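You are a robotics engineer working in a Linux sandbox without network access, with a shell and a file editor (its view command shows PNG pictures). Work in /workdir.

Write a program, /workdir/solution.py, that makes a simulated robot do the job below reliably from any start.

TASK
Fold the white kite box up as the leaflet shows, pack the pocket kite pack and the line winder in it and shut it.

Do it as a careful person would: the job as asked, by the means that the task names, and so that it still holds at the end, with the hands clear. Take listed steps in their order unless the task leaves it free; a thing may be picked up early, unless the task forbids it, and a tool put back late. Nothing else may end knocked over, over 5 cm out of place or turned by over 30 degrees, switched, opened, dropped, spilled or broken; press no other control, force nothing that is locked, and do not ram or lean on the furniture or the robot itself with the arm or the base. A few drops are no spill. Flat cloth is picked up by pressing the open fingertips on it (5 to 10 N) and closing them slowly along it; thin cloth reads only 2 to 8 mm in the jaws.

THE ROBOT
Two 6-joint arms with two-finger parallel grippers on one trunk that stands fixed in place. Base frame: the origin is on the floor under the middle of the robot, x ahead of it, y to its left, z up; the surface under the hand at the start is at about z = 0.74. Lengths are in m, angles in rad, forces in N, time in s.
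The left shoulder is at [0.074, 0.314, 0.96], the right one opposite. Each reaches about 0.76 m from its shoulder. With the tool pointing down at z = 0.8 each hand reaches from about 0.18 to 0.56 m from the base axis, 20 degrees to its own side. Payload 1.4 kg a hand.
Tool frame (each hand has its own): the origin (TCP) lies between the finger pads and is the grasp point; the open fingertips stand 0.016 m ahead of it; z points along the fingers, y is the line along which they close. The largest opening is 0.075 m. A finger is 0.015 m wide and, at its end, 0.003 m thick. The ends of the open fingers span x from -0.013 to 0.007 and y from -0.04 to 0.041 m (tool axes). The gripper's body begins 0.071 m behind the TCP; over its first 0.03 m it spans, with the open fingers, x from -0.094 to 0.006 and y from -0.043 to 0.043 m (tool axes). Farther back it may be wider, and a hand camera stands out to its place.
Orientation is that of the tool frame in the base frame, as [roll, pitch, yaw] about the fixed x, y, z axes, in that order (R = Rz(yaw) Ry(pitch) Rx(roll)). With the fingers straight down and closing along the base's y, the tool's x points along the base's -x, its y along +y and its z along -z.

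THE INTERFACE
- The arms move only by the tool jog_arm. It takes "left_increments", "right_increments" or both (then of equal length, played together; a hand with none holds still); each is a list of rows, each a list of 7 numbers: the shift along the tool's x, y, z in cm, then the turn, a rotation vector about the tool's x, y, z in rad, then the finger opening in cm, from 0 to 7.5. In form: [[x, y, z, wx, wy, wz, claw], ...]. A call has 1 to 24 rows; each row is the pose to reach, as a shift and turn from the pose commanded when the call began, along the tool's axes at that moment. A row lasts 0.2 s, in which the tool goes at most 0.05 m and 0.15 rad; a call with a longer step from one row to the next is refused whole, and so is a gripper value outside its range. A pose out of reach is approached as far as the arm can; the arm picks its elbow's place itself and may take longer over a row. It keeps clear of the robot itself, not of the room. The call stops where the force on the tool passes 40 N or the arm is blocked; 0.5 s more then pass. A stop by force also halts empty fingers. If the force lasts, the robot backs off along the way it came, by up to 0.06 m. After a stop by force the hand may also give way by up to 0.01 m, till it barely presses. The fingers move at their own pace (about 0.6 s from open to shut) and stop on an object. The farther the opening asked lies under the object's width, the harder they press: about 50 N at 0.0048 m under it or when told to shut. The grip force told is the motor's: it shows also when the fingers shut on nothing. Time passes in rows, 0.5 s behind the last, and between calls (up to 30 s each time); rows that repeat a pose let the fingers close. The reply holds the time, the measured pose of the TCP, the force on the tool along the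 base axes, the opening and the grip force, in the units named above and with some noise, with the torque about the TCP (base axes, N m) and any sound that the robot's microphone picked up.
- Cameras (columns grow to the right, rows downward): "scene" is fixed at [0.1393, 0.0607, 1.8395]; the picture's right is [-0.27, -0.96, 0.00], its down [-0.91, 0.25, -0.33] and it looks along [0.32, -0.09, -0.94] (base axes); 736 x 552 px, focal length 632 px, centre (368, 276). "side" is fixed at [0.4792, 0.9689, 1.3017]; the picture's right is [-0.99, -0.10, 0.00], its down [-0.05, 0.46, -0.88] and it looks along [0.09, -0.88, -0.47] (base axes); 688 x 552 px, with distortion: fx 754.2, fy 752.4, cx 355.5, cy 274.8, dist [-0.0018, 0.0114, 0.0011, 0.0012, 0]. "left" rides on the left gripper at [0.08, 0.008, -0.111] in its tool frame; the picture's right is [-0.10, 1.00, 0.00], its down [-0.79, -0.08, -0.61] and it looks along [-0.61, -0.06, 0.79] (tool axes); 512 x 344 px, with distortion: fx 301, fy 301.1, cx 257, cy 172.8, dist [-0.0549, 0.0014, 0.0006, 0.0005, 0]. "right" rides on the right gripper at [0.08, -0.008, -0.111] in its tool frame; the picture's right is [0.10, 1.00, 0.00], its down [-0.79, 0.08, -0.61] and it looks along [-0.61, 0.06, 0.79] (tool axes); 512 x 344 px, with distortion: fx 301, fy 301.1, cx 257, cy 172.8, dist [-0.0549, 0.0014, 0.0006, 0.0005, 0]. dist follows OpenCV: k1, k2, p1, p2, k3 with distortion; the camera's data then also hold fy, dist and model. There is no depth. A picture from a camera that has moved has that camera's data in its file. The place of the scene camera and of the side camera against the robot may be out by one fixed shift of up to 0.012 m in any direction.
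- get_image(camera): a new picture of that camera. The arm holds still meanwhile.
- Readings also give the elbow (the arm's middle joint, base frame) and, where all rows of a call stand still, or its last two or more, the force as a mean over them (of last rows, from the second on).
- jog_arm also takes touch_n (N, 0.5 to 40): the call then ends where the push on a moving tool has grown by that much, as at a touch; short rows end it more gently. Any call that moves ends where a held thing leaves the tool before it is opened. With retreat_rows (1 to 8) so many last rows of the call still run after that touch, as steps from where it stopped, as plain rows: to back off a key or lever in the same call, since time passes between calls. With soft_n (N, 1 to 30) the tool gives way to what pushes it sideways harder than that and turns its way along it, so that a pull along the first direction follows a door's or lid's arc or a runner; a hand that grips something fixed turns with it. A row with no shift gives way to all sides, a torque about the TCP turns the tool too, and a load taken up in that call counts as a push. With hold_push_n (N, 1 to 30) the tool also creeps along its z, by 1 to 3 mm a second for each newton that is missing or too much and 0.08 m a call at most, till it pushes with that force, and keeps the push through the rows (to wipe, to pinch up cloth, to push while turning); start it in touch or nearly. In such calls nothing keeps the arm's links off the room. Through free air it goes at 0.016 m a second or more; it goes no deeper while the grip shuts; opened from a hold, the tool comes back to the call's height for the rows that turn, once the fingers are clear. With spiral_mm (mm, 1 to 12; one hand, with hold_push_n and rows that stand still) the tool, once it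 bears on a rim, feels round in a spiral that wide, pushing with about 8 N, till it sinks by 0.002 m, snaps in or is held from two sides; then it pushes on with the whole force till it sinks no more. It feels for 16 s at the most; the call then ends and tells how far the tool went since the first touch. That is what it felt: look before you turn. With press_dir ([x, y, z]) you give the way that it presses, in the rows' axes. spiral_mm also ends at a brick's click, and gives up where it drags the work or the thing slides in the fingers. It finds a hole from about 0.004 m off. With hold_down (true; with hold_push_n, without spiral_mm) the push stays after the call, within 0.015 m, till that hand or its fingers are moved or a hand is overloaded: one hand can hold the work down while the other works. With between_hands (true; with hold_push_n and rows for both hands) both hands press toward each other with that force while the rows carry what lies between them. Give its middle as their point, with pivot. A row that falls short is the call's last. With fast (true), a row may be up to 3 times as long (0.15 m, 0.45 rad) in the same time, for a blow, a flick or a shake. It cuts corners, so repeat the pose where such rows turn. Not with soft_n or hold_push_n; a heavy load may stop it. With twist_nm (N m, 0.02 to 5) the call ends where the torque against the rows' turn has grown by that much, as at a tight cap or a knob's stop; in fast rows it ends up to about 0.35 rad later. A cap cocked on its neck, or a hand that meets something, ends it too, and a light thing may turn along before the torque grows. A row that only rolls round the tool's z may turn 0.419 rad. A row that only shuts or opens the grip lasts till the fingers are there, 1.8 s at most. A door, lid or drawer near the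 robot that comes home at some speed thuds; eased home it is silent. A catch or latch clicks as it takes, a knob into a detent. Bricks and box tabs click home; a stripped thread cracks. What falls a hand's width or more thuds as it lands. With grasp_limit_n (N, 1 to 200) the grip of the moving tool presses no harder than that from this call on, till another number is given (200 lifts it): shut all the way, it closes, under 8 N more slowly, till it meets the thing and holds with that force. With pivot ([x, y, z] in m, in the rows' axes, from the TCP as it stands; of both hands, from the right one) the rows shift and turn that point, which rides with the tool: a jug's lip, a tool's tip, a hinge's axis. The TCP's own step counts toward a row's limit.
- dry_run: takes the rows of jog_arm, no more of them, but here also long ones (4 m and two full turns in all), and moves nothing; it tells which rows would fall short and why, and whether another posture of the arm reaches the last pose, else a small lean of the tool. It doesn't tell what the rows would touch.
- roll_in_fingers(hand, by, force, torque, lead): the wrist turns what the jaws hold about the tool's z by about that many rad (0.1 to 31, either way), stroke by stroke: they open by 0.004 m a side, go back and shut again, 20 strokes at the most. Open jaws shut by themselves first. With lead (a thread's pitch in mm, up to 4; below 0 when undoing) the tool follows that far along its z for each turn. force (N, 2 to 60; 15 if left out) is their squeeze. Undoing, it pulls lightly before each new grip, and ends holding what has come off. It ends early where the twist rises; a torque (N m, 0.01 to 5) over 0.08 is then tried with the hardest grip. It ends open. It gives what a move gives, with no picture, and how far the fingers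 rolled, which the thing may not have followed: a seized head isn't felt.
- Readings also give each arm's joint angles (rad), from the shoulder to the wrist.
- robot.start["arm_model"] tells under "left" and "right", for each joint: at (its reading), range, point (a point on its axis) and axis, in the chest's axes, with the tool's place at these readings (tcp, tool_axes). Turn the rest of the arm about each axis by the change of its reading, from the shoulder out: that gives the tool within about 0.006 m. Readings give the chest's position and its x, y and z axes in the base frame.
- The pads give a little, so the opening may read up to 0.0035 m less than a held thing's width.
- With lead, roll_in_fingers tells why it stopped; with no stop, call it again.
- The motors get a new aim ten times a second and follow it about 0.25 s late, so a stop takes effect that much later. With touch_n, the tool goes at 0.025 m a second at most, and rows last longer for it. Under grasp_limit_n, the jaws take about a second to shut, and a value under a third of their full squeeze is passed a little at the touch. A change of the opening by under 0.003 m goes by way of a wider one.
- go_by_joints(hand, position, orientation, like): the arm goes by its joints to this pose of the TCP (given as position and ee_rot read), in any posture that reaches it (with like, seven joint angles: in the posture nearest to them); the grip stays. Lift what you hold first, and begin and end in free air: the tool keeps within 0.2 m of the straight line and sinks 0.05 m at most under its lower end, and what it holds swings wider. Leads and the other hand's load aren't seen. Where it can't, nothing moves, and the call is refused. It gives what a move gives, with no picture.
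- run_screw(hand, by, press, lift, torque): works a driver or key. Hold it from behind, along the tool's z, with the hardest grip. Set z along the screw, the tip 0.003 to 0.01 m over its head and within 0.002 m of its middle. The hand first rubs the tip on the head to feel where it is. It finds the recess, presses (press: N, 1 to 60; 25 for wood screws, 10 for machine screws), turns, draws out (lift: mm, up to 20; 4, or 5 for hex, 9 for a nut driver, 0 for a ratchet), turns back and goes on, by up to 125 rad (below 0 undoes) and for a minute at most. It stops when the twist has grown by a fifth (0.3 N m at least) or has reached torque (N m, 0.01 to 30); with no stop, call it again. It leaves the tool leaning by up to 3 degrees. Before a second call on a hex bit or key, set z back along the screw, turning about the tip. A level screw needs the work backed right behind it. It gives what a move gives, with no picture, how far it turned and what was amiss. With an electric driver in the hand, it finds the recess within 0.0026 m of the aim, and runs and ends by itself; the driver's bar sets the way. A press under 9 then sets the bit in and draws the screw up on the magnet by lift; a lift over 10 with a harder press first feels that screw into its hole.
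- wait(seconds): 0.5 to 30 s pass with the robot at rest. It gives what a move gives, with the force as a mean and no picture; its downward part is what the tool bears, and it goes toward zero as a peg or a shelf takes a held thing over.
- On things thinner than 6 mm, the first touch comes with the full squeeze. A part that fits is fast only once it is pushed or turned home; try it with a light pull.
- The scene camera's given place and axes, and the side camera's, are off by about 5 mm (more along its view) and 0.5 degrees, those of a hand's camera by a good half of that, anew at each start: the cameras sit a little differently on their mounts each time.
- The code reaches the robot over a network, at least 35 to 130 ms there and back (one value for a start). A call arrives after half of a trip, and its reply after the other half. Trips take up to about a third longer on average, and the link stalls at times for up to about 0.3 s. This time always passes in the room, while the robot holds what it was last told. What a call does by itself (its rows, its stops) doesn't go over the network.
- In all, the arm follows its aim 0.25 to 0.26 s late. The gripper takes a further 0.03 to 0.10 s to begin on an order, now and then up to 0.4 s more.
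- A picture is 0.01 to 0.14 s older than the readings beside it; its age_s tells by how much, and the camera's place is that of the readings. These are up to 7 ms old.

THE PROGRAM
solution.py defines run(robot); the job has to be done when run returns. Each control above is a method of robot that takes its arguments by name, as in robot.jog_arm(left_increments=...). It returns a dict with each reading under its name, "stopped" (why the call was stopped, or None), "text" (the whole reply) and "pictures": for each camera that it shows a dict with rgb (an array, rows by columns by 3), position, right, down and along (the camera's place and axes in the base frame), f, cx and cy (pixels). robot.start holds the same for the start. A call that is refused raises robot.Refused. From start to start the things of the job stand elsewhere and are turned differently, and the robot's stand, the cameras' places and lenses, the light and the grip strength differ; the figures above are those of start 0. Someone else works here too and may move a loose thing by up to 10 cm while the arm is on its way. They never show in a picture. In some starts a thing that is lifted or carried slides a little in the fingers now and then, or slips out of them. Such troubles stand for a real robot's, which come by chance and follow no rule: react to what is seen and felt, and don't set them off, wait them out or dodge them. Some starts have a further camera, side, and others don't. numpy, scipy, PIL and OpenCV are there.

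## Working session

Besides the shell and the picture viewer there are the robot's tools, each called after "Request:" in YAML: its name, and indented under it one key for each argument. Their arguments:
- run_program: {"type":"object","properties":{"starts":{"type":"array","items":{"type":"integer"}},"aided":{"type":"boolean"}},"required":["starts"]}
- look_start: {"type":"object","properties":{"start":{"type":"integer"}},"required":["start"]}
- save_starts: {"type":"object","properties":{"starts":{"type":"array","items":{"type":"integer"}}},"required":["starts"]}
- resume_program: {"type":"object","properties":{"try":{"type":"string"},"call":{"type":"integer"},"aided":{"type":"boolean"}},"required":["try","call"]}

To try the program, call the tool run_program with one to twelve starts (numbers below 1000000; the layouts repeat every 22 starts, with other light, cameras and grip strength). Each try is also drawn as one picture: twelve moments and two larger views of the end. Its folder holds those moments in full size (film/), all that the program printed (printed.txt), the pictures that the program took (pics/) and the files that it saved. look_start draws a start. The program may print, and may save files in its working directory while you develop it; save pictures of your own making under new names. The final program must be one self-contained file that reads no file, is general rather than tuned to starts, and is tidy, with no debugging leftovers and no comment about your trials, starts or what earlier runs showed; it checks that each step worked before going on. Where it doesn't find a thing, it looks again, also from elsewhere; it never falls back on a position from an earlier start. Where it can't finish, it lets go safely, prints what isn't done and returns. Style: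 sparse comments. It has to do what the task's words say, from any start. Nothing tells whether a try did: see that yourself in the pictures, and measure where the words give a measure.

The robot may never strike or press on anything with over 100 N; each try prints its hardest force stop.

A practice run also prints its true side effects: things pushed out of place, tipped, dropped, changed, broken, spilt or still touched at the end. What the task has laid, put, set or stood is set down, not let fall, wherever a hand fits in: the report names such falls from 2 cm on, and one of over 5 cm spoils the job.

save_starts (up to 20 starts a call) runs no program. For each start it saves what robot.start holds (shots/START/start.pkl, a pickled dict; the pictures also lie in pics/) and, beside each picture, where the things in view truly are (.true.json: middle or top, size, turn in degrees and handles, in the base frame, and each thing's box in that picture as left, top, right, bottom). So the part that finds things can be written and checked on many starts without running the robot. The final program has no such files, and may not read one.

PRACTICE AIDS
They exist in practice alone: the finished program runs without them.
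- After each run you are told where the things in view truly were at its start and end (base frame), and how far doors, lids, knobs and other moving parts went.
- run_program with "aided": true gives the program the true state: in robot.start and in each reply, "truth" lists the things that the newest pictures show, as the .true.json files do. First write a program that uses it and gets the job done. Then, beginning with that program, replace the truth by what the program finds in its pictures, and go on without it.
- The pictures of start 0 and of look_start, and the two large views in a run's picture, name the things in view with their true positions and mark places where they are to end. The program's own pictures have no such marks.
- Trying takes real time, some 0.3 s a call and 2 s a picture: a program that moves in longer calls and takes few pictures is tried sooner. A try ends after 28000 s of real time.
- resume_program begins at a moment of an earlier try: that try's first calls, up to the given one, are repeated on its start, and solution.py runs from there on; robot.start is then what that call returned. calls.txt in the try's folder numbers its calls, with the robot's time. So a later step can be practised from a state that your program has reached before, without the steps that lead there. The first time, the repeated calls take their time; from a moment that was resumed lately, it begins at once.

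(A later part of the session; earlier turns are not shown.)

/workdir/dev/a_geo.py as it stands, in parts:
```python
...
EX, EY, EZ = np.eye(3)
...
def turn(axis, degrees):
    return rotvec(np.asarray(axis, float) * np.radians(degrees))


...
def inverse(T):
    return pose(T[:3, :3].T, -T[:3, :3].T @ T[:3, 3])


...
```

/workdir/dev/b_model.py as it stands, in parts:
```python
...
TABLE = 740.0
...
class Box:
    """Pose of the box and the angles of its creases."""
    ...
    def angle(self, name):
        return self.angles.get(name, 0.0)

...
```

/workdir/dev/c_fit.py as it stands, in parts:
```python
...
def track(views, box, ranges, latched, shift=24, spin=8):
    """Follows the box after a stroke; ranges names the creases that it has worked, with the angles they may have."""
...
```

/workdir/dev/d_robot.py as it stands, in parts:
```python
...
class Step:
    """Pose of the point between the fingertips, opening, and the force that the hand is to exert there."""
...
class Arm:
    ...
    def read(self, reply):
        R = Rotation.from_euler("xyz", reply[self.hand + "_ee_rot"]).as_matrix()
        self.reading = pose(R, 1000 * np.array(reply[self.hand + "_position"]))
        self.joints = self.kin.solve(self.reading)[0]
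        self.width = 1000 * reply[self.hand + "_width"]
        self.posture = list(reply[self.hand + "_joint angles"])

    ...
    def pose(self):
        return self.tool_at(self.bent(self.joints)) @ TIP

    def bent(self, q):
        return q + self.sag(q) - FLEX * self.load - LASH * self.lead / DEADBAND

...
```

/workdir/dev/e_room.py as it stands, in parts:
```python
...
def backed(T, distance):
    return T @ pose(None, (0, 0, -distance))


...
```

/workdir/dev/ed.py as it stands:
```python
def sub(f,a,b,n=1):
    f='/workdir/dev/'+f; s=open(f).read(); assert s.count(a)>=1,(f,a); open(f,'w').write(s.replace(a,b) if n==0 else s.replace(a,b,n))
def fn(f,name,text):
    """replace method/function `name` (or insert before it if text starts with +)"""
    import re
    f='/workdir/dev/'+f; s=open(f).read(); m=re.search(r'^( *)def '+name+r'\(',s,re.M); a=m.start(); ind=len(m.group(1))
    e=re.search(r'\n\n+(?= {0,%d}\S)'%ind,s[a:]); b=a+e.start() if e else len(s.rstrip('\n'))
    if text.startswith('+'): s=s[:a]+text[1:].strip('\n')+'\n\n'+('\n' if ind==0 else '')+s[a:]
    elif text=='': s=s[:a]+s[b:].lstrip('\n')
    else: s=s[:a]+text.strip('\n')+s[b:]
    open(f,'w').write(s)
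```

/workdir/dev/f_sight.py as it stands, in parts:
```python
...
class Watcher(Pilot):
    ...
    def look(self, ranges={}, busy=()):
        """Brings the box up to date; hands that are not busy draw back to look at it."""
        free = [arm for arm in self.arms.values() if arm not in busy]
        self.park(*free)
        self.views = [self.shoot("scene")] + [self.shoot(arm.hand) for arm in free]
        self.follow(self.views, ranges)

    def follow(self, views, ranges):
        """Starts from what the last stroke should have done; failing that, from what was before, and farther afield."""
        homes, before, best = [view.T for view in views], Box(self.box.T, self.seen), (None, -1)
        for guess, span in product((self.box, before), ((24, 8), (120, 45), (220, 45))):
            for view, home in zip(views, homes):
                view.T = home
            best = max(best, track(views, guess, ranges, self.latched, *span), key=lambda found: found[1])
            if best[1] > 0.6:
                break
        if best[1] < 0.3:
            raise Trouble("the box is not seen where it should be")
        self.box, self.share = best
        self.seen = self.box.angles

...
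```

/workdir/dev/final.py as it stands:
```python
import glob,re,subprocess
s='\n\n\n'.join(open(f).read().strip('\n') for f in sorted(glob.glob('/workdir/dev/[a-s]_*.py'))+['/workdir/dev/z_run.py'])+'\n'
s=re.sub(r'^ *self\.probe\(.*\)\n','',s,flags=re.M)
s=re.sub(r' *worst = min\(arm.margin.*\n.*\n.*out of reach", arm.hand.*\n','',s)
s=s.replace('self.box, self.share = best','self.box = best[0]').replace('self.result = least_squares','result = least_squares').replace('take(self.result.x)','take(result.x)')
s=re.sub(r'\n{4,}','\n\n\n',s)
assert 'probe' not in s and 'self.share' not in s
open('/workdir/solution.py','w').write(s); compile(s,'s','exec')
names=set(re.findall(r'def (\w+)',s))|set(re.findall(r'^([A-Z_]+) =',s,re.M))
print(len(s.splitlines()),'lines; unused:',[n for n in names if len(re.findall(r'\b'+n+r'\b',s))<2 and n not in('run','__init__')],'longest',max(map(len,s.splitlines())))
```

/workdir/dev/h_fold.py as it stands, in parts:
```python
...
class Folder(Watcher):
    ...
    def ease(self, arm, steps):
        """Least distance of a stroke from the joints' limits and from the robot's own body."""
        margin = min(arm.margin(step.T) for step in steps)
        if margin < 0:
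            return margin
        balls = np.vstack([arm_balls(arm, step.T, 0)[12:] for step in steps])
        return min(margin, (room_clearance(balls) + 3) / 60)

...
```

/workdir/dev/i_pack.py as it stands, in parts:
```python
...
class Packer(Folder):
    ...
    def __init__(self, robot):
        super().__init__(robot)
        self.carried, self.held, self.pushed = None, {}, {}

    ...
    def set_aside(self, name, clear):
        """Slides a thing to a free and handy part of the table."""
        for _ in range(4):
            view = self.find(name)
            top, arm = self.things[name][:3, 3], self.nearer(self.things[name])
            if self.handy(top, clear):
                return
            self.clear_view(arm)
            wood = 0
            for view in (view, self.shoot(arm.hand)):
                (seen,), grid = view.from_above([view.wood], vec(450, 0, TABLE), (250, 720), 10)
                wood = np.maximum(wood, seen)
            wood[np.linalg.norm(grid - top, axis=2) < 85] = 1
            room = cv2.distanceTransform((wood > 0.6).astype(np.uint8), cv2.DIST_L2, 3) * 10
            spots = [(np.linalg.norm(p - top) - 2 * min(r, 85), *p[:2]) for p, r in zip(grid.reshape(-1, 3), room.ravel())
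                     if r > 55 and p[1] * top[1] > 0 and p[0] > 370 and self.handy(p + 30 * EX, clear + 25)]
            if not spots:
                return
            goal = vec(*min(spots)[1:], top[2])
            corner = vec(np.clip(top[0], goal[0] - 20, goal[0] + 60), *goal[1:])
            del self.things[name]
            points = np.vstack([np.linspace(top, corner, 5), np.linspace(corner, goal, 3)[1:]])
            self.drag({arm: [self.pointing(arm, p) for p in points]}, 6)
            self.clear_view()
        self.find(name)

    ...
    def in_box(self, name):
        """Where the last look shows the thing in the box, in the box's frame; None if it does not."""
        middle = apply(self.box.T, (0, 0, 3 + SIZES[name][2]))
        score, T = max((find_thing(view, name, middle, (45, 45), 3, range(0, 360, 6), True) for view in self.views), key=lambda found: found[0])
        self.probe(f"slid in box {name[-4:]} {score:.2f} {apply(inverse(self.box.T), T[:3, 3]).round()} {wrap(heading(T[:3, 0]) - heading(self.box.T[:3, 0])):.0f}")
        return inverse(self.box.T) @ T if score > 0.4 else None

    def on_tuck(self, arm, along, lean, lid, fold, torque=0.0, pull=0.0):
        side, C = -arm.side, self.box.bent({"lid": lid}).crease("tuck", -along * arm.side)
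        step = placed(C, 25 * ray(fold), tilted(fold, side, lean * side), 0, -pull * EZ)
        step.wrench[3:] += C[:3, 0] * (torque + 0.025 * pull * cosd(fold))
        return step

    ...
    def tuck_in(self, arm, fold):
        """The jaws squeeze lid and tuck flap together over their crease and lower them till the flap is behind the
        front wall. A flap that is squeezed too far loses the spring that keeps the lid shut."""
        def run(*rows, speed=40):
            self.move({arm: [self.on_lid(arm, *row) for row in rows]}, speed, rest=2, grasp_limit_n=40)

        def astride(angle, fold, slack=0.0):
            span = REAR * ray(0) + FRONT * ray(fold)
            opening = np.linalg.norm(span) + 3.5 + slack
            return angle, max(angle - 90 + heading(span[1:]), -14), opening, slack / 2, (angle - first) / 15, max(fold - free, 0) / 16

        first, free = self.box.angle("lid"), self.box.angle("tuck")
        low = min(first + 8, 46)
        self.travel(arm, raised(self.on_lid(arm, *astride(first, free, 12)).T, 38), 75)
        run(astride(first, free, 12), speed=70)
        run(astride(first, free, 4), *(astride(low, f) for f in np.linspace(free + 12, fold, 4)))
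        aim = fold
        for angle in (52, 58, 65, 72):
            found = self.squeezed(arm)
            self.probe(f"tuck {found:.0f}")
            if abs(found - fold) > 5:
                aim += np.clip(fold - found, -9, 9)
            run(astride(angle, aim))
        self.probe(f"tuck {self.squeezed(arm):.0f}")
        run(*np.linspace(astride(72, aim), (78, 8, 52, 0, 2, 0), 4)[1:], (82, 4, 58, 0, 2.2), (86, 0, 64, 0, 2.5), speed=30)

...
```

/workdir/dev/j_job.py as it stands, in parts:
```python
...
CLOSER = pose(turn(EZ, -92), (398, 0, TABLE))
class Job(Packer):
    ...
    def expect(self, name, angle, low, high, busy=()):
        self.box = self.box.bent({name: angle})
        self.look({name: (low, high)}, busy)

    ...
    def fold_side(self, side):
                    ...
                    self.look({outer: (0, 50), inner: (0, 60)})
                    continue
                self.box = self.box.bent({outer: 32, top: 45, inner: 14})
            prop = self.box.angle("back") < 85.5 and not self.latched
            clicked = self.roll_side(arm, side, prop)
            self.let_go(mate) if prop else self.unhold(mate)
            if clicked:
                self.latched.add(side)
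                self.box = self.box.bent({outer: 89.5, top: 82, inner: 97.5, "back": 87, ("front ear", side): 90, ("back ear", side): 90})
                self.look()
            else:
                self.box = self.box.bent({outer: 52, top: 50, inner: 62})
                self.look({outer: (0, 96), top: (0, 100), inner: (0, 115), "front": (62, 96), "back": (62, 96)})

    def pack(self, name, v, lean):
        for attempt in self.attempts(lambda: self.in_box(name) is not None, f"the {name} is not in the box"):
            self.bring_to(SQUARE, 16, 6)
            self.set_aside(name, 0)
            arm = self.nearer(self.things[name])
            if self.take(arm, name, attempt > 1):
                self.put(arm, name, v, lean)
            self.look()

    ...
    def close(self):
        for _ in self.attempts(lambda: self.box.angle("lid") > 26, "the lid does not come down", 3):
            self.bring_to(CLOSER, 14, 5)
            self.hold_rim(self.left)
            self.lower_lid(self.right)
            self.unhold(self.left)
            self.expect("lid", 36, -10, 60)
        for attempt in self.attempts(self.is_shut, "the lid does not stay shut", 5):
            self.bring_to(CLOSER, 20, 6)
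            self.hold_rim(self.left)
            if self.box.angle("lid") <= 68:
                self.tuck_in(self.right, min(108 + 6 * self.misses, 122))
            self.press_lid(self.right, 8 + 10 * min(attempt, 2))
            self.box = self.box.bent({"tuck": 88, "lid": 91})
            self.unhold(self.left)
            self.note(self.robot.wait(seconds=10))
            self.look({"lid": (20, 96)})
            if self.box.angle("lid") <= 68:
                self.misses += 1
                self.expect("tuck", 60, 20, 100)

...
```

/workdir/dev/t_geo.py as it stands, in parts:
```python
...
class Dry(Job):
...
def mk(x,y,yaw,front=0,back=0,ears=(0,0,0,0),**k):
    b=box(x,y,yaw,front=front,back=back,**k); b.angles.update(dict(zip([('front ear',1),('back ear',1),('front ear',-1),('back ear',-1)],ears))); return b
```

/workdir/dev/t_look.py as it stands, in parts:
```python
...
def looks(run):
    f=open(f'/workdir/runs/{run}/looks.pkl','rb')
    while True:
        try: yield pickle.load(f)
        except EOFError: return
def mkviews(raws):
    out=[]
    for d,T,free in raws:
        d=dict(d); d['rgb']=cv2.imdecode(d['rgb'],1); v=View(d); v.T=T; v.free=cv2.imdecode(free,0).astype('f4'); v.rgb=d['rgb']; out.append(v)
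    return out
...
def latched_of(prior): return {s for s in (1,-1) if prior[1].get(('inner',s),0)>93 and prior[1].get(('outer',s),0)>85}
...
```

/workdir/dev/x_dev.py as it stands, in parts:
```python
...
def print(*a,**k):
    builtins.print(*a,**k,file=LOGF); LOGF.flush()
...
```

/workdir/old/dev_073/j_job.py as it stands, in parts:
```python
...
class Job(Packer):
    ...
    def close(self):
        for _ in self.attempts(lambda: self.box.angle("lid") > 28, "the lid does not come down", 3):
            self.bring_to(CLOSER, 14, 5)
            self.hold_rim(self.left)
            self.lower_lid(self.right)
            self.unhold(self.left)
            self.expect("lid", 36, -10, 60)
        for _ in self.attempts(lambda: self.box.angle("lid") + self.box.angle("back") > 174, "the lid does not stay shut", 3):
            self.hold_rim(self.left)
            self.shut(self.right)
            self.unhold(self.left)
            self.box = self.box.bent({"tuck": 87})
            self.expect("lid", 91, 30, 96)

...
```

```bash
cd /workdir && cat dev/t_look.py; grep -n "TRACKFAIL" -B1 runs/086_start236/log.txt | cut -c1-220 | head -12; grep -c "o[+-]=[0-9]*(-[5-9][0-9])" runs/08[0-6]_*/log.txt | grep -v ":0"; nproc; cat dev/h_fold.py | sed -n 1,140p
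```

```text
exec(open('/workdir/dev/t_lib.py').read())
def looks(run):
    f=open(f'/workdir/runs/{run}/looks.pkl','rb')
    while True:
        try: yield pickle.load(f)
        except EOFError: return
def mkviews(raws):
    out=[]
    for d,T,free in raws:
        d=dict(d); d['rgb']=cv2.imdecode(d['rgb'],1); v=View(d); v.T=T; v.free=cv2.imdecode(free,0).astype('f4'); v.rgb=d['rgb']; out.append(v)
    return out
def draw(views,boxes,out='/workdir/v/a.png',size=560):
    tiles=[]
    for v in views:
        P=v.project(boxes[0].corners()); c=(P.min(0)+P.max(0))/2; r=min(np.ptp(P,axis=0).max()/2+8,260); c=np.clip(c,0,v.rgb.shape[1::-1]); s=size/2/r
        im=cv2.warpAffine(v.rgb[...,::-1],np.array([[s,0,size/2-s*c[0]],[0,s,size/2-s*c[1]]]),(size,size),flags=cv2.INTER_CUBIC).copy()
        for b,col in zip(boxes,((0,0,255),(0,160,0))):
            for p in (v.project(v.edges(b.poses())[1])-c)*s+size/2: cv2.circle(im,tuple(np.round(p).astype(int)),1,col,-1)
        tiles.append(im)
    cv2.imwrite(out,np.hstack(tiles))
def latched_of(prior): return {s for s in (1,-1) if prior[1].get(('inner',s),0)>93 and prior[1].get(('outer',s),0)>85}
def short(n): return n if isinstance(n,str) else ''.join(w[0] for w in n[0].split())+'+-'[n[1]<0]
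if __name__=='__main__' and len(sys.argv)>2:
    for call,raws,prior,ranges,tr in looks(sys.argv[1]):
        if call==int(sys.argv[2]):
            views=mkviews(raws); b,q=track(views,Box(*prior),ranges,latched_of(prior))
            print(q,{short(k):(round(b.angle(k)),tr['angles'].get(k) if k in tr['fresh'] else None) for k in NAMES[1:] if abs(b.angle(k))>1})
            draw(views,[b],size=640)
26-224 raise_back [428, 104] 158 e[5, 1]-0 back=80(-7) lid=5(+9) F86 B73 q0.74
27:  TRACKFAIL lid
--
33-251 bring_to [404, 33] -124 e[5, 3]+0 lid=11(+8) F86 B78 q0.62
34:  TRACKFAIL lid
--
54-445 fold_side [405, 5] -93 e[4, 1]-0 fe-=90(-2) o-=90(-90) t-=80(-80) i-=99(-85) F88 B79 q0.56
55:  TRACKFAIL o- t- i-
--
62-468 pack [408, 6] -92 e[4, 0]-0 be-=90(-6) o-=90(-90) t-=80(-80) i-=99(-85) F88 B80 q0.57
63:  TRACKFAIL o- t- i-
--
runs/086_start236/log.txt:27
2


def ray(angle):
    return vec(0, cosd(angle), sind(angle))


def placed(C, point, R, opening=None, force=(0, 0, 0), finger=0.0):
    """Step in frame C that puts a fingertip, `finger` along the tool's y, on the point."""
    lever = R @ vec(0, finger, 0)
    force = C[:3, :3] @ vec(*force)
    return Step(C @ pose(R, vec(*point) - lever), opening, force, np.cross(C[:3, :3] @ lever / 1000, force))


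def tilted(elevation, flip, lean=0.0):
    """Hand that points at a crease from this elevation, its jaws across the crease; lean is toward +x."""
    return frame(-(ray(elevation) * cosd(lean) + EX * sind(lean)), flip * EX)


class Folder(Watcher):
    """The strokes that raise and fold panels."""

    def ease(self, arm, steps):
        """Least distance of a stroke from the joints' limits and from the robot's own body."""
        margin = min(arm.margin(step.T) for step in steps)
        if margin < 0:
            return margin
        balls = np.vstack([arm_balls(arm, step.T, 0)[12:] for step in steps])
        return min(margin, (room_clearance(balls) + 3) / 60)

    def pick(self, make, *choices, enough=0.3):
        """The first choice that is easy to reach, else the easiest; make gives its arm and steps."""
        ease, _, choice = max((min(self.ease(*make(*c)), enough), -i, c) for i, c in enumerate(product(*choices)))
        if ease < 0:
            raise Trouble("a stroke is out of reach")
        return choice

    def best_flip(self, arm, make):
        return self.pick(lambda flip: (arm, make(flip)), (1, -1))[0]

    def scoop(self, arm, C, length, top=48.0, flips=(1, -1), lean=0.0, inset=9.0, press=16.0):
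        """Raises a flat panel: one fingertip presses behind the crease while the other takes the panel's edge,
        rocks it up a little and comes back for a deeper hold."""
        wide = min(75.0, length + inset + 7)

        def step(flip, angle, span, opening, back, height=0.0, inner=press, outer=0.0):
            R = tilted(90 + angle, flip, lean)
            made = placed(C, (0, -back, HALF + height + 7.5 * abs(R[2, 0])), R, opening, (0, 0, -inner), flip * span / 2)
            made.wrench += placed(C, (0, 0, 0), R, 0, (0, 0, -outer), -flip * span / 2).wrench
            return made

        flip, = self.pick(lambda flip: (arm, [step(flip, a, 60, 0, inset) for a in (0, top)]), flips)
        self.travel(arm, step(flip, -2.5, wide, wide, inset, 40).T, wide)
        self.move({arm: [step(flip, -2.5, wide, wide, inset, 9, 0)]})
        self.move({arm: [step(flip, -3, wide, wide, inset, 0, 0), step(flip, -3, wide, wide, inset, outer=3)]}, 28)
        for angle, back in ((22, inset), (top, 6), (top, 5)):
            if back < inset:
                self.move({arm: [step(flip, -3, wide, wide, back, outer=2)]})
            self.move({arm: [step(flip, -3, length + back - 1, 0, back, outer=2)]}, 25, rest=5, grasp_limit_n=14)
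            span = arm.width
            held = span > length - 14
            if held:
                self.move({arm: [step(flip, a, span - a / 12, 0, back - a / 16, inner=press - max(a - 25, 0) / 7)
                                 for a in np.linspace(0, angle, 4)[1:]]})
                held = arm.width > min(span, length) - 10
            if held and angle == top:
                self.note(self.robot.wait(seconds=3))
            self.move({arm: [step(flip, angle, wide, wide, 5, inner=0.6 * press)]}, 60)
            if held and angle == top:
                break
        self.move({arm: [step(flip, top, wide, wide, 5, 15, 0), step(flip, top, wide, wide, 0, 65, 0)]})
        return held

    def pinch_fold(self, arm, C, start, end, lean=0.0, radius=34.0):
        """Pinches a raised panel and turns it about its crease."""
        def step(flip, angle, opening, radius=radius, push=0.0):
            return placed(C, radius * ray(angle), tilted(angle, flip, lean), opening, -push * ray(angle))

        first, free = max(start, 42), 0.68 * (end - 17)
        flip = self.best_flip(arm, lambda flip: [step(flip, a, 0) for a in np.linspace(first, end, 5)])
        self.travel(arm, step(flip, first - 4, 55, radius + 50).T, 55)
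        self.move({arm: [step(flip, first - 5, 55, radius + 16), step(flip, first, 55)]}, 70)
        self.move({arm: [step(flip, first, 0)]}, rest=5, grasp_limit_n=35)
        if arm.width > 0.5:
            self.move({arm: [step(flip, a, 0, push=2) for a in np.linspace(first, end, 12)]}, 80)
            self.note(self.robot.wait(seconds=5))
            self.move({arm: [step(flip, a, 0) for a in np.linspace(end, free, 6)]}, 80)
        else:
            free = first
        self.move({arm: [step(flip, free, 40)]}, rest=2)
        self.move({arm: [step(flip, free, 40, radius + 55)]})

    def grip(self, arm, T, opening, distance, force):
        self.travel(arm, backed(T, distance), opening)
        self.move({arm: [Step(T, opening)]}, 70)
        self.move({arm: [Step(T, 0)]}, rest=5, grasp_limit_n=force)

    def hold(self, arm, T, press=14.0):
        self.travel(arm, raised(T, 45), 0)
        self.move({arm: [Step(raised(T, 9))]}, 70)
        if not self.move({arm: [Step(T), Step(T, 0, -press * EZ)]}, 26):
            self.move({arm: [Step(arm.aim.T, 0, -0.8 * press * EZ)]}, 26)

    def unhold(self, arm, height=70.0):
        T = arm.aim.T
        self.move({arm: [Step(T), Step(raised(T, height))]})

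    def rocked(self, tip):
        """The box with its base tipped up about the back crease."""
        hinge = self.box.crease("back")
        return Box(about(hinge[:3, 3], hinge[:3, 0], -tip) @ self.box.T, {**self.box.angles, "back": tip})

    def tip_up(self, arm, end=54.0, free=22.0):
        """Breaks the back wall's crease: one hand keeps that wall flat while the other tips the base up by the front wall."""
        mate, wall = self.other(arm), self.box.angle("front")

        def step(tip, opening=0, radius=34.0):
            angle = wall - max(tip - free, 0) / 6
            return placed(self.rocked(tip).crease("front", 45), radius * ray(angle), tilted(angle, -1, -30), opening)

        self.hold(mate, placed(self.box.crease("back", -30), (0, 13, HALF + 2), tilted(43, 1)).T, 15)
        self.travel(arm, step(0, radius=88).T, 45)
        self.move({arm: [step(0, 45)]}, 70)
        self.move({arm: [step(0)]}, rest=5, grasp_limit_n=35)
        self.move({arm: [step(tip) for tip in np.linspace(0, end, 7)[1:]]}, 60)
        self.note(self.robot.wait(seconds=3))
        self.move({arm: [step(tip) for tip in np.linspace(end, free, 4)[1:]]}, 60)
        self.let_go(arm, 45, 70)
        T = mate.aim.T
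        self.move({mate: [Step(T), Step(backed(raised(T, 25), 50))]})

    def level_base(self, arm):
        """Presses the base onto the table; it rocks up while the lid lies low."""
        def hand(tip, lean, rise=0.0):
            point = apply(self.rocked(tip).T, (30, -10, 3 + rise))
            return pose(self.box.T[:3, :3] @ frame((0, sind(lean), -cosd(lean)), EX), point)

        flat, low = self.box, self.box.angle("back") < 38
        lean, tip = (-16, 24) if low else (10, 0)
        way = [hand(tip, lean, 62), hand(tip, lean, 8), hand(tip / 2, lean / 2, 7), hand(0, 4, 7), hand(0, 4), hand(0, 22)]
        self.box = self.rocked(tip) if low else flat
```

```bash
cd /workdir && cat > dev/t_before.py <<'E'
exec(open('/workdir/dev/t_look.py').read().split("if __name__")[0])
for run,c in (('086_start233',563),('086_start236',445)):
    last=None
    for call,raws,prior,ranges,tr in looks(run):
        if call==c:
            views=mkviews(last[1]); seen=track(views,Box(*last[2]),last[3],latched_of(last[2]))[0].angles
            for tag,g in (('stroke',Box(*prior)),('before',Box(prior[0],seen))):
                for span in ((24,8),(120,45)):
                    b,q=track(mkviews(raws),g,ranges,latched_of(prior),*span)
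                    print(run,tag,span,round(q,3),'lid',round(b.angle('lid')),'o-',round(b.angle(('outer',-1))),'back',round(b.angle('back')))
        last=(call,raws,prior,ranges,tr)
E
python3 dev/t_before.py; grep -n "def t_\|class Dry" -A25 dev/t_geo.py | head -70; cat dev/t_geo.py | head -40
```

```text
086_start233 stroke (24, 8) 0.489 lid 37 o- 90 back 92
086_start233 stroke (120, 45) 0.489 lid 37 o- 90 back 92
086_start233 before (24, 8) 0.506 lid 15 o- 90 back 93
086_start233 before (120, 45) 0.506 lid 15 o- 90 back 93
086_start236 stroke (24, 8) 0.53 lid 27 o- 90 back 78
086_start236 stroke (120, 45) 0.542 lid 24 o- 90 back 80
086_start236 before (24, 8) 0.578 lid 18 o- 0 back 79
086_start236 before (120, 45) 0.578 lid 18 o- 0 back 79
13:class Dry(Job):
14-    def __init__(s,b):
15-        super().__init__(Rob()); s.box=b; s.rec=[]
16-        for a in s.arms.values(): a.aim=Step(s.rest_pose(a),0)
17-    def note(s,r): pass
18-    def probe(s,t): pass
19-    def travel(s,arm,T,opening=None,speed=0): s.move({arm:[Step(T,opening)]})
20-    def move(s,paths,*a,**k):
21-        for i in range(max(map(len,paths.values()))):
22-            for arm,p in paths.items():
23-                t=p[min(i,len(p)-1)]; arm.aim=Step(t.T,arm.aim.opening if t.opening is None else t.opening); arm.width=max(arm.aim.opening,3); s.rec.append((arm,arm.aim,s.other(arm).aim))
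24-        return True
25-    def report(s,skip=(),near=12,only=None):
26-        for i,(arm,t,o) in enumerate(s.rec):
27-            if only is not None and i not in only: continue
28-            g=gaps(s.box,t.T,t.opening,skip); bg=ball_gap(arm_balls(arm,t.T,t.opening),arm_balls(s.other(arm),o.T,o.opening))
29-            print(i,arm.hand[0],apply(inverse(s.box.T),t.T[:3,3]).round(),f'm{arm.margin(t.T):.2f}',f'mate{bg:.0f}' if bg<70 else '',*[f'{n}:{d:.0f}@{p.round().astype(int).tolist()}' for d,n,p in g if d<near])
30-def mk(x,y,yaw,front=0,back=0,ears=(0,0,0,0),**k):
31-    b=box(x,y,yaw,front=front,back=back,**k); b.angles.update(dict(zip([('front ear',1),('back ear',1),('front ear',-1),('back ear',-1)],ears))); return b
exec(open('/workdir/dev/t_lib.py').read())
def short(n): return n if isinstance(n,str) else ''.join(w[0] for w in n[0].split())+'+-'[n[1]<0]
def gaps(b,T,w,skip=()):
    pts=skin(w); P=apply(T,pts); out=[(P[:,2].min()-740,'table',pts[P[:,2].argmin()])]
    for n,Tp,o in zip(NAMES,b.poses(),OUTLINES):
        if n in skip: continue
        p=apply(inverse(Tp),P); e=np.roll(o,-1,0)-o; d=p[:,None,:2]-o; d-=e*np.clip((d*e).sum(2)/(e*e).sum(1),0,1)[...,None]
        D=np.sqrt(np.where(inside(o,p),0,(d*d).sum(2).min(1))+p[:,2]**2)-HALF; out.append((D.min(),short(n),pts[D.argmin()]))
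    return sorted(out,key=lambda r:r[0])
class Rob:
    start=st
    def wait(s,**k): return None
class Dry(Job):
    def __init__(s,b):
        super().__init__(Rob()); s.box=b; s.rec=[]
        for a in s.arms.values(): a.aim=Step(s.rest_pose(a),0)
    def note(s,r): pass
    def probe(s,t): pass
    def travel(s,arm,T,opening=None,speed=0): s.move({arm:[Step(T,opening)]})
    def move(s,paths,*a,**k):
        for i in range(max(map(len,paths.values()))):
            for arm,p in paths.items():
                t=p[min(i,len(p)-1)]; arm.aim=Step(t.T,arm.aim.opening if t.opening is None else t.opening); arm.width=max(arm.aim.opening,3); s.rec.append((arm,arm.aim,s.other(arm).aim))
        return True
    def report(s,skip=(),near=12,only=None):
        for i,(arm,t,o) in enumerate(s.rec):
            if only is not None and i not in only: continue
            g=gaps(s.box,t.T,t.opening,skip); bg=ball_gap(arm_balls(arm,t.T,t.opening),arm_balls(s.other(arm),o.T,o.opening))
            print(i,arm.hand[0],apply(inverse(s.box.T),t.T[:3,3]).round(),f'm{arm.margin(t.T):.2f}',f'mate{bg:.0f}' if bg<70 else '',*[f'{n}:{d:.0f}@{p.round().astype(int).tolist()}' for d,n,p in g if d<near])
def mk(x,y,yaw,front=0,back=0,ears=(0,0,0,0),**k):
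    b=box(x,y,yaw,front=front,back=back,**k); b.angles.update(dict(zip([('front ear',1),('back ear',1),('front ear',-1),('back ear',-1)],ears))); return b
```

```bash
cd /workdir && cat > /tmp/e.py <<'E'
exec(open('/workdir/dev/ed.py').read())
sub('f_sight.py','''        homes, before, best = [view.T for view in views], Box(self.box.T, self.seen), (None, -1)
        for guess, span in product((self.box, before), ((24, 8), (120, 45), (220, 45))):
            for view, home in zip(views, homes):
                view.T = home
            best = max(best, track(views, guess, ranges, self.latched, *span), key=lambda found: found[1])
''','''        homes, before, best = [view.T for view in views], Box(self.box.T, self.seen), (None, -1)
        for (guess, doubt), span in product(((self.box, 0), (before, 0.035)), ((24, 8), (120, 45), (220, 45))):
            for view, home in zip(views, homes):
                view.T = home
            box, share = track(views, guess, ranges, self.latched, *span)
            best = max(best, (box, share - doubt), key=lambda found: found[1])
''')
sub('j_job.py','''("back ear", side): 90})
                self.look()
''','''("back ear", side): 90})
                self.seen = self.box.angles
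                self.look()
''')
sub('i_pack.py','''self.carried, self.held, self.pushed = None, {}, {}''','''self.carried, self.held, self.pushed, self.lifted = None, {}, {}, set()''')
sub('i_pack.py','''        del self.things[name]
        self.carried, self.held =''','''        del self.things[name]
        self.lifted.add(name)
        self.carried, self.held =''')
sub('i_pack.py','''        """Where the last look shows the thing in the box, in the box's frame; None if it does not."""
''','''        """Whether the last look shows the thing in the box."""
''')
sub('i_pack.py','''        return inverse(self.box.T) @ T if score > 0.4 else None''','''        return score > 0.48''')
sub('j_job.py','''lambda: self.in_box(name) is not None,''','''lambda: name in self.lifted and self.in_box(name),''')
sub('j_job.py','''            self.expect("lid", 36, -10, 60)
''','''            self.expect("lid", 36, -10, 60)
            if self.pushed["lid"] > 70 and 12 < self.box.angle("lid") < 31:
                self.box = self.box.bent({"lid": 36})
                self.seen = self.box.angles
                self.look({"lid": (31, 44)})
''')
E
python3 /tmp/e.py; grep -n "in_box" dev/*.py | grep -v "^dev/t_"; cat dev/t_lib.py | head -30
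cat > dev/t_re.py <<'E'
exec(open('/workdir/dev/t_geo.py').read().split("if __name__")[0].split("def mk(")[0])
def full(lid,tuck,T=CLOSER):
    a={'front':88,'back':90,'lid':lid,'tuck':tuck}
    for s in (1,-1): a.update({('outer',s):89.5,('top',s):82,('inner',s):97.5,('front ear',s):90,('back ear',s):90,('wing',s):92})
    return Box(T,a)
for T,tag in ((CLOSER,'closer'),(pose(turn(EZ,-92),(440,0,TABLE)),'440'),(pose(turn(EZ,-70),(420,0,TABLE)),'420/-70')):
  for lid,tuck in ((54,25),(54,41),(54,56),(40,56)):
    j=Dry(full(lid,tuck,T)); 
    print(tag,lid,tuck,[(l,round(j.ease(j.right,[j.on_tuck(j.right,0,l,lid,tuck),Step(backed(j.on_tuck(j.right,0,l,lid,tuck).T,48))]),2)) for l in (28,34,40,46,52,60,68)])
E
python3 dev/t_re.py
```

```text
dev/i_pack.py:100:    def in_box(self, name):
dev/j_job.py:171:        for attempt in self.attempts(lambda: name in self.lifted and self.in_box(name), f"the {name} is not in the box"):
import pickle,sys,glob
for f in sorted(glob.glob('/workdir/dev/[a-s]_*.py')): exec(open(f).read())
np.set_printoptions(precision=2,suppress=True,linewidth=170)
st=pickle.load(open('/workdir/shots/11/start.pkl','rb'))
class Fake: start=st
ARM={h:Arm(st,h) for h in HANDS}
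L,R=ARM['left'],ARM['right']
def marg(arm,T): return arm.kin.solve(T@inverse(TIP))[1]
def why(arm,T):
    q,m=arm.kin.solve(T@inverse(TIP)); return np.degrees(q).round(),round(m,2)
def box(x,y,yaw,**k): return Box(pose(turn(EZ,yaw),(x,y,740)),k)
def skin(width=0):
    """points on the gripper, fingertip frame"""
    pts=[]
    prof=[(0,-7,8,3),(-35,-30,9,7.5),(-72,-58,9,24),(-91,-94,9,24)]
    for z in np.arange(0,-92,-7.):
        x0,x1,t=[np.interp(-z,[-p[0] for p in prof],[p[i] for p in prof]) for i in (1,2,3)]
        for x in np.linspace(x0,x1,4):
            for s in (1,-1): pts+=[(x,s*(width/2+t),z),(x,s*width/2,z)]
    pts+=[(x,y,z) for x in np.linspace(-94,7,6) for y in np.linspace(-45,45,5) for z in (-86,-115)]
    pts+=[(-44+34*cosd(a),34*sind(a),z) for a in range(0,360,45) for z in (-140,-170,-200,-230)]
    pts+=[(88+x,y,-132+z) for x in (-22,22) for y in (-25,25) for z in (-22,22)]+[(x,0,-140) for x in (10,35,60)]
    return np.array(pts)
def gap(b,T,pts):
    P=apply(T,pts); return min(b.distance(P).min(),P[:,2].min()-740)
closer 54 25 [(28, np.float64(-0.4)), (34, np.float64(-0.13)), (40, np.float64(-0.28)), (46, np.float64(-0.43)), (52, np.float64(-0.55)), (60, np.float64(-0.65)), (68, np.float64(-0.66))]
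closer 54 41 [(28, np.float64(-0.74)), (34, np.float64(-0.82)), (40, np.float64(-0.9)), (46, np.float64(-0.98)), (52, np.float64(-1.03)), (60, np.float64(-1.05)), (68, np.float64(-1.0))]
closer 54 56 [(28, np.float64(-1.11)), (34, np.float64(-1.13)), (40, np.float64(-1.16)), (46, np.float64(-1.19)), (52, np.float64(-1.2)), (60, np.float64(-1.19)), (68, np.float64(-1.13))]
closer 40 56 [(28, np.float64(-0.7)), (34, np.float64(-0.76)), (40, np.float64(-0.83)), (46, np.float64(-0.89)), (52, np.float64(-0.93)), (60, np.float64(-0.93)), (68, np.float64(-0.86))]
440 54 25 [(28, np.float64(-0.4)), (34, np.float64(-0.09)), (40, np.float64(-0.21)), (46, np.float64(-0.31)), (52, np.float64(-0.38)), (60, np.float64(-0.43)), (68, np.float64(-0.43))]
440 54 41 [(28, np.float64(-0.66)), (34, np.float64(-0.73)), (40, np.float64(-0.79)), (46, np.float64(-0.84)), (52, np.float64(-0.86)), (60, np.float64(-0.85)), (68, np.float64(-0.78))]
440 54 56 [(28, np.float64(-1.0)), (34, np.float64(-1.03)), (40, np.float64(-1.05)), (46, np.float64(-1.06)), (52, np.float64(-1.06)), (60, np.float64(-1.03)), (68, np.float64(-0.95))]
440 40 56 [(28, np.float64(-0.6)), (34, np.float64(-0.66)), (40, np.float64(-0.71)), (46, np.float64(-0.74)), (52, np.float64(-0.75)), (60, np.float64(-0.72)), (68, np.float64(-0.65))]
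420/-70 54 25 [(28, np.float64(-0.38)), (34, np.float64(-0.42)), (40, np.float64(-0.41)), (46, np.float64(-0.36)), (52, np.float64(-0.28)), (60, np.float64(-0.14)), (68, np.float64(-0.06))]
420/-70 54 41 [(28, np.float64(-1.06)), (34, np.float64(-1.07)), (40, np.float64(-1.04)), (46, np.float64(-0.99)), (52, np.float64(-0.9)), (60, np.float64(-0.78)), (68, np.float64(-0.68))]
420/-70 54 56 [(28, np.float64(-1.26)), (34, np.float64(-1.26)), (40, np.float64(-1.24)), (46, np.float64(-1.21)), (52, np.float64(-1.17)), (60, np.float64(-1.11)), (68, np.float64(-1.1))]
420/-70 40 56 [(28, np.float64(-0.93)), (34, np.float64(-0.93)), (40, np.float64(-0.9)), (46, np.float64(-0.85)), (52, np.float64(-0.77)), (60, np.float64(-0.66)), (68, np.float64(-0.57))]
```

```bash
cd /workdir && cat > /tmp/e.py <<'E'
exec(open('/workdir/dev/ed.py').read())
sub('i_pack.py','''        low = min(first + 8, 46)
''','''        low = max(min(first + 8, 46), first + 5)
''')
sub('i_pack.py','''        for angle in (52, 58, 65, 72):
''','''        for angle in np.interp((52, 58, 65, 72), (46, 72), (max(low, 46), 72)):
''')
sub('j_job.py','''"the lid does not stay shut", 5):''','''"the lid does not stay shut", 3):''')
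E
python3 /tmp/e.py; python3 dev/final.py; python3 -m py_compile solution.py; wc -l solution.py; grep -n "probe" solution.py | head; cp solution.py old/final_087.py; cp -r dev old/dev_087
```

```text
1962 lines; unused: [] longest 150
1962 solution.py
```

Request:
run_program:
  starts: [300,301,302,303,304,305,306,307,308,309,310,311]

```text
start 300: the program ran to its end; ended at 1175 s after 570 calls; force stops 0; side effects: none; picture: runs/087_start300/film.png
truly, at the start (base frame, m): white kite box middle [0.373, -0.082, 0.741], turned -105.0 degrees; pocket kite pack middle [0.343, 0.305, 0.749], turned -106.0 degrees; white kite box inside top [0.377, -0.083, 0.743], turned -105.0 degrees; line winder middle [0.399, -0.467, 0.748], turned 33.0 degrees; white kite box left front ear middle [0.321, 0.051, 0.741], turned to -0.0 degrees (shut 90.0, open 0.0); white kite box right wall top middle [0.333, -0.233, 0.741], turned to 0.0 degrees (shut 90.0, open 0.0); white kite box right inner wall middle [0.325, -0.264, 0.741], turned to 0.0 degrees (shut 90.0, open 0.0); white kite box right outer wall middle [0.342, -0.201, 0.741], turned to -0.0 degrees (shut 90.0, open 0.0); white kite box front wall middle [0.29, -0.06, 0.741], turned to 0.0 degrees (shut 90.0, open 0.0); white kite box right front ear middle [0.262, -0.171, 0.741], turned to -0.0 degrees (shut 90.0, open 0.0); white kite box left outer wall middle [0.404, 0.037, 0.741], turned to -0.0 degrees (shut 90.0, open 0.0); white kite box left wall top middle [0.413, 0.069, 0.741], turned to 0.0 degrees (shut 90.0, open 0.0); white kite box right back ear middle [0.425, -0.215, 0.741], turned to 0.0 degrees (shut 90.0, open 0.0); white kite box left inner wall middle [0.421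, 0.1, 0.741], turned to 0.0 degrees (shut 90.0, open 0.0); white kite box back wall middle [0.456, -0.104, 0.741], turned to -0.0 degrees (shut 90.0, open 0.0); white kite box right lid wing middle [0.512, -0.226, 0.741], turned to 0.0 degrees (shut 90.0, open 0.0)
truly, at the end (base frame, m): white kite box middle [0.396, 0.005, 0.741], turned -88.0 degrees; pocket kite pack middle [0.428, 0.006, 0.752], turned 92.0 degrees; white kite box inside top [0.4, 0.005, 0.743], turned -88.0 degrees; line winder middle [0.372, 0.006, 0.751], turned 92.0 degrees; white kite box left wall top middle [0.393, 0.095, 0.801], turned to 81.0 degrees (shut 90.0, open 0.0); white kite box right wall top middle [0.4, -0.085, 0.801], turned to 80.6 degrees (shut 90.0, open 0.0); white kite box left outer wall middle [0.393, 0.098, 0.771], turned to 89.6 degrees (shut 90.0, open 0.0); white kite box right outer wall middle [0.4, -0.089, 0.771], turned to 89.6 degrees (shut 90.0, open 0.0); white kite box right front ear middle [0.365, -0.086, 0.772], turned to 89.5 degrees (shut 90.0, open 0.0); white kite box left front ear middle [0.358, 0.094, 0.772], turned to 89.5 degrees (shut 90.0, open 0.0); white kite box left inner wall middle [0.393, 0.091, 0.773], turned to 98.2 degrees (shut 90.0, open 0.0); white kite box left lid wing middle [0.394, 0.086, 0.777], turned to 92.7 degrees (shut 90.0, open 0.0); white kite box right inner wall middle [0.4, -0.081, 0.773], turned to 98.6 degrees (shut 90.0, open 0.0); white kite box right lid wing middle [0.4, -0.075, 0.777], turned to 95.4 degrees (shut 90.0, open 0.0); white kite box left back ear middle [0.424, 0.096, 0.769], turned to 89.5 degrees (shut 90.0, open 0.0); white kite box right back ear middle [0.431, -0.084, 0.769], turned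 to 89.5 degrees (shut 90.0, open 0.0)
truly, parts that move: white kite box left front ear turns from 90 (shut) to 0 (open) degrees: -0 at the start, -29.4 to 150.6 on the way, 89.5 at the end; white kite box right wall top turns from 90 (shut) to 0 (open) degrees: 0 at the start, 0 to 98.9 on the way, 80.6 at the end; white kite box right inner wall turns from 90 (shut) to 0 (open) degrees: 0 at the start, -0.4 to 109.3 on the way, 98.6 at the end; white kite box right outer wall turns from 90 (shut) to 0 (open) degrees: -0 at the start, -0.2 to 90.4 on the way, 89.6 at the end; white kite box front wall turns from 90 (shut) to 0 (open) degrees: 0 at the start, 0 to 149 on the way, 83.6 at the end; white kite box right front ear turns from 90 (shut) to 0 (open) degrees: -0 at the start, -29.4 to 149.1 on the way, 89.5 at the end; white kite box left outer wall turns from 90 (shut) to 0 (open) degrees: -0 at the start, -0.2 to 90.4 on the way, 89.6 at the end; white kite box left wall top turns from 90 (shut) to 0 (open) degrees: 0 at the start, 0 to 99.1 on the way, 81 at the end
The box is folded, packed and shut.

start 301: the program ran to its end; ended at 1149 s after 558 calls; force stops 0; side effects: none; picture: runs/087_start301/film.png
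truly, at the start (base frame, m): white kite box middle [0.482, 0.181, 0.741], turned 140.0 degrees; pocket kite pack middle [0.366, 0.438, 0.749], turned 138.0 degrees; white kite box inside top [0.48, 0.178, 0.743], turned 140.0 degrees; line winder middle [0.357, -0.232, 0.748], turned 23.0 degrees; white kite box right inner wall middle [0.338, 0.302, 0.741], turned to 0.0 degrees (shut 90.0, open 0.0); white kite box tuck flap middle [0.322, -0.012, 0.741], turned to -0.0 degrees (shut 90.0, open 0.0); white kite box right wall top middle [0.363, 0.281, 0.741], turned to 0.0 degrees (shut 90.0, open 0.0); white kite box right outer wall middle [0.388, 0.26, 0.741], turned to -0.0 degrees (shut 90.0, open 0.0); white kite box right front ear middle [0.448, 0.32, 0.741], turned to -0.0 degrees (shut 90.0, open 0.0); white kite box lid middle [0.373, 0.05, 0.741], turned to -0.0 degrees (shut 90.0, open 0.0); white kite box right back ear middle [0.34, 0.19, 0.741], turned to 0.0 degrees (shut 90.0, open 0.0); white kite box right lid wing middle [0.293, 0.116, 0.741], turned to 0.0 degrees (shut 90.0, open 0.0); white kite box left lid wing middle [0.453, -0.017, 0.741], turned to 0.0 degrees (shut 90.0, open 0.0); white kite box front wall middle [0.537, 0.247, 0.741], turned to 0.0 degrees (shut 90.0, open 0.0); white kite box back wall middle [0.427, 0.115, 0.741], turned to -0.0 degrees (shut 90.0, open 0.0); white kite box left back ear middle [0.517, 0.043, 0.741], turned to 0.0 degrees (shut 90.0, open 0.0)
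truly, at the end (base frame, m): white kite box middle [0.398, -0.008, 0.741], turned -90.0 degrees; pocket kite pack middle [0.424, -0.004, 0.752], turned 90.0 degrees; white kite box inside top [0.402, -0.008, 0.743], turned -90.0 degrees; line winder middle [0.374, -0.004, 0.751], turned 88.0 degrees; white kite box right wall top middle [0.398, -0.099, 0.801], turned to 80.9 degrees (shut 90.0, open 0.0); white kite box left wall top middle [0.398, 0.082, 0.801], turned to 81.2 degrees (shut 90.0, open 0.0); white kite box right outer wall middle [0.398, -0.102, 0.771], turned to 89.6 degrees (shut 90.0, open 0.0); white kite box right front ear middle [0.365, -0.099, 0.771], turned to 89.5 degrees (shut 90.0, open 0.0); white kite box right lid wing middle [0.399, -0.091, 0.777], turned to 89.0 degrees (shut 90.0, open 0.0); white kite box right inner wall middle [0.398, -0.095, 0.773], turned to 98.4 degrees (shut 90.0, open 0.0); white kite box left outer wall middle [0.398, 0.085, 0.771], turned to 89.6 degrees (shut 90.0, open 0.0); white kite box right back ear middle [0.429, -0.098, 0.769], turned to 89.5 degrees (shut 90.0, open 0.0); white kite box left front ear middle [0.365, 0.082, 0.771], turned to 89.5 degrees (shut 90.0, open 0.0); white kite box left inner wall middle [0.398, 0.078, 0.773], turned to 98.0 degrees (shut 90.0, open 0.0); white kite box left lid wing middle [0.398, 0.072, 0.777], turned to 93.6 degrees (shut 90.0, open 0.0); white kite box left back ear middle [0.429, 0.082, 0.769], turned to 89.5 degrees (shut 90.0, open 0.0)
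truly, parts that move: white kite box right inner wall turns from 90 (shut) to 0 (open) degrees: 0 at the start, 0 to 109.6 on the way, 98.4 at the end; white kite box tuck flap turns from 90 (shut) to 0 (open) degrees: -0 at the start, -4.8 to 121.1 on the way, 88.4 at the end; white kite box right wall top turns from 90 (shut) to 0 (open) degrees: 0 at the start, -1.6 to 98.4 on the way, 80.9 at the end; white kite box right outer wall turns from 90 (shut) to 0 (open) degrees: -0 at the start, -0.2 to 90.4 on the way, 89.6 at the end; white kite box right front ear turns from 90 (shut) to 0 (open) degrees: -0 at the start, -28 to 152.1 on the way, 89.5 at the end; white kite box lid turns from 90 (shut) to 0 (open) degrees: -0 at the start, -42.4 to 91.1 on the way, 91 at the end; white kite box right back ear turns from 90 (shut) to 0 (open) degrees: 0 at the start, -5.6 to 150.2 on the way, 89.5 at the end; white kite box right lid wing turns from 90 (shut) to 0 (open) degrees: 0 at the start, 0 to 155.9 on the way, 89 at the end
The box is folded, packed and shut.

start 302: the program ran to its end; ended at 1301 s after 643 calls; force stops 0; side effects: none; picture: runs/087_start302/film.png
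truly, at the start (base frame, m): white kite box middle [0.547, 0.225, 0.741], turned 39.0 degrees; pocket kite pack middle [0.468, 0.566, 0.749], turned -91.0 degrees; white kite box inside top [0.545, 0.228, 0.743], turned 39.0 degrees; line winder middle [0.476, -0.037, 0.748], turned 26.0 degrees; white kite box tuck flap middle [0.39, 0.421, 0.741], turned to -0.0 degrees (shut 90.0, open 0.0); white kite box left lid wing middle [0.359, 0.294, 0.741], turned to 0.0 degrees (shut 90.0, open 0.0); white kite box lid middle [0.44, 0.358, 0.741], turned to -0.0 degrees (shut 90.0, open 0.0); white kite box right lid wing middle [0.521, 0.424, 0.741], turned to 0.0 degrees (shut 90.0, open 0.0)
truly, at the end (base frame, m): white kite box middle [0.39, -0.002, 0.741], turned -89.0 degrees; pocket kite pack middle [0.421, -0.004, 0.752], turned 91.0 degrees; line winder middle [0.366, 0.002, 0.751], turned 90.0 degrees; white kite box right wall top middle [0.391, -0.093, 0.801], turned to 80.6 degrees (shut 90.0, open 0.0); white kite box left wall top middle [0.389, 0.088, 0.801], turned to 80.1 degrees (shut 90.0, open 0.0); white kite box right outer wall middle [0.391, -0.096, 0.771], turned to 89.6 degrees (shut 90.0, open 0.0); white kite box right front ear middle [0.356, -0.093, 0.772], turned to 89.5 degrees (shut 90.0, open 0.0); white kite box right inner wall middle [0.391, -0.089, 0.773], turned to 98.6 degrees (shut 90.0, open 0.0); white kite box right lid wing middle [0.391, -0.082, 0.777], turned to 95.2 degrees (shut 90.0, open 0.0); white kite box left outer wall middle [0.389, 0.091, 0.771], turned to 89.6 degrees (shut 90.0, open 0.0); white kite box right back ear middle [0.422, -0.092, 0.769], turned to 89.5 degrees (shut 90.0, open 0.0);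 white kite box left front ear middle [0.354, 0.087, 0.772], turned to 89.5 degrees (shut 90.0, open 0.0); white kite box left inner wall middle [0.389, 0.084, 0.773], turned to 99.1 degrees (shut 90.0, open 0.0); white kite box left lid wing middle [0.39, 0.079, 0.777], turned to 92.5 degrees (shut 90.0, open 0.0); white kite box left back ear middle [0.42, 0.088, 0.769], turned to 89.5 degrees (shut 90.0, open 0.0); white kite box lid middle [0.39, -0.002, 0.798], turned to 91.1 degrees (shut 90.0, open 0.0)
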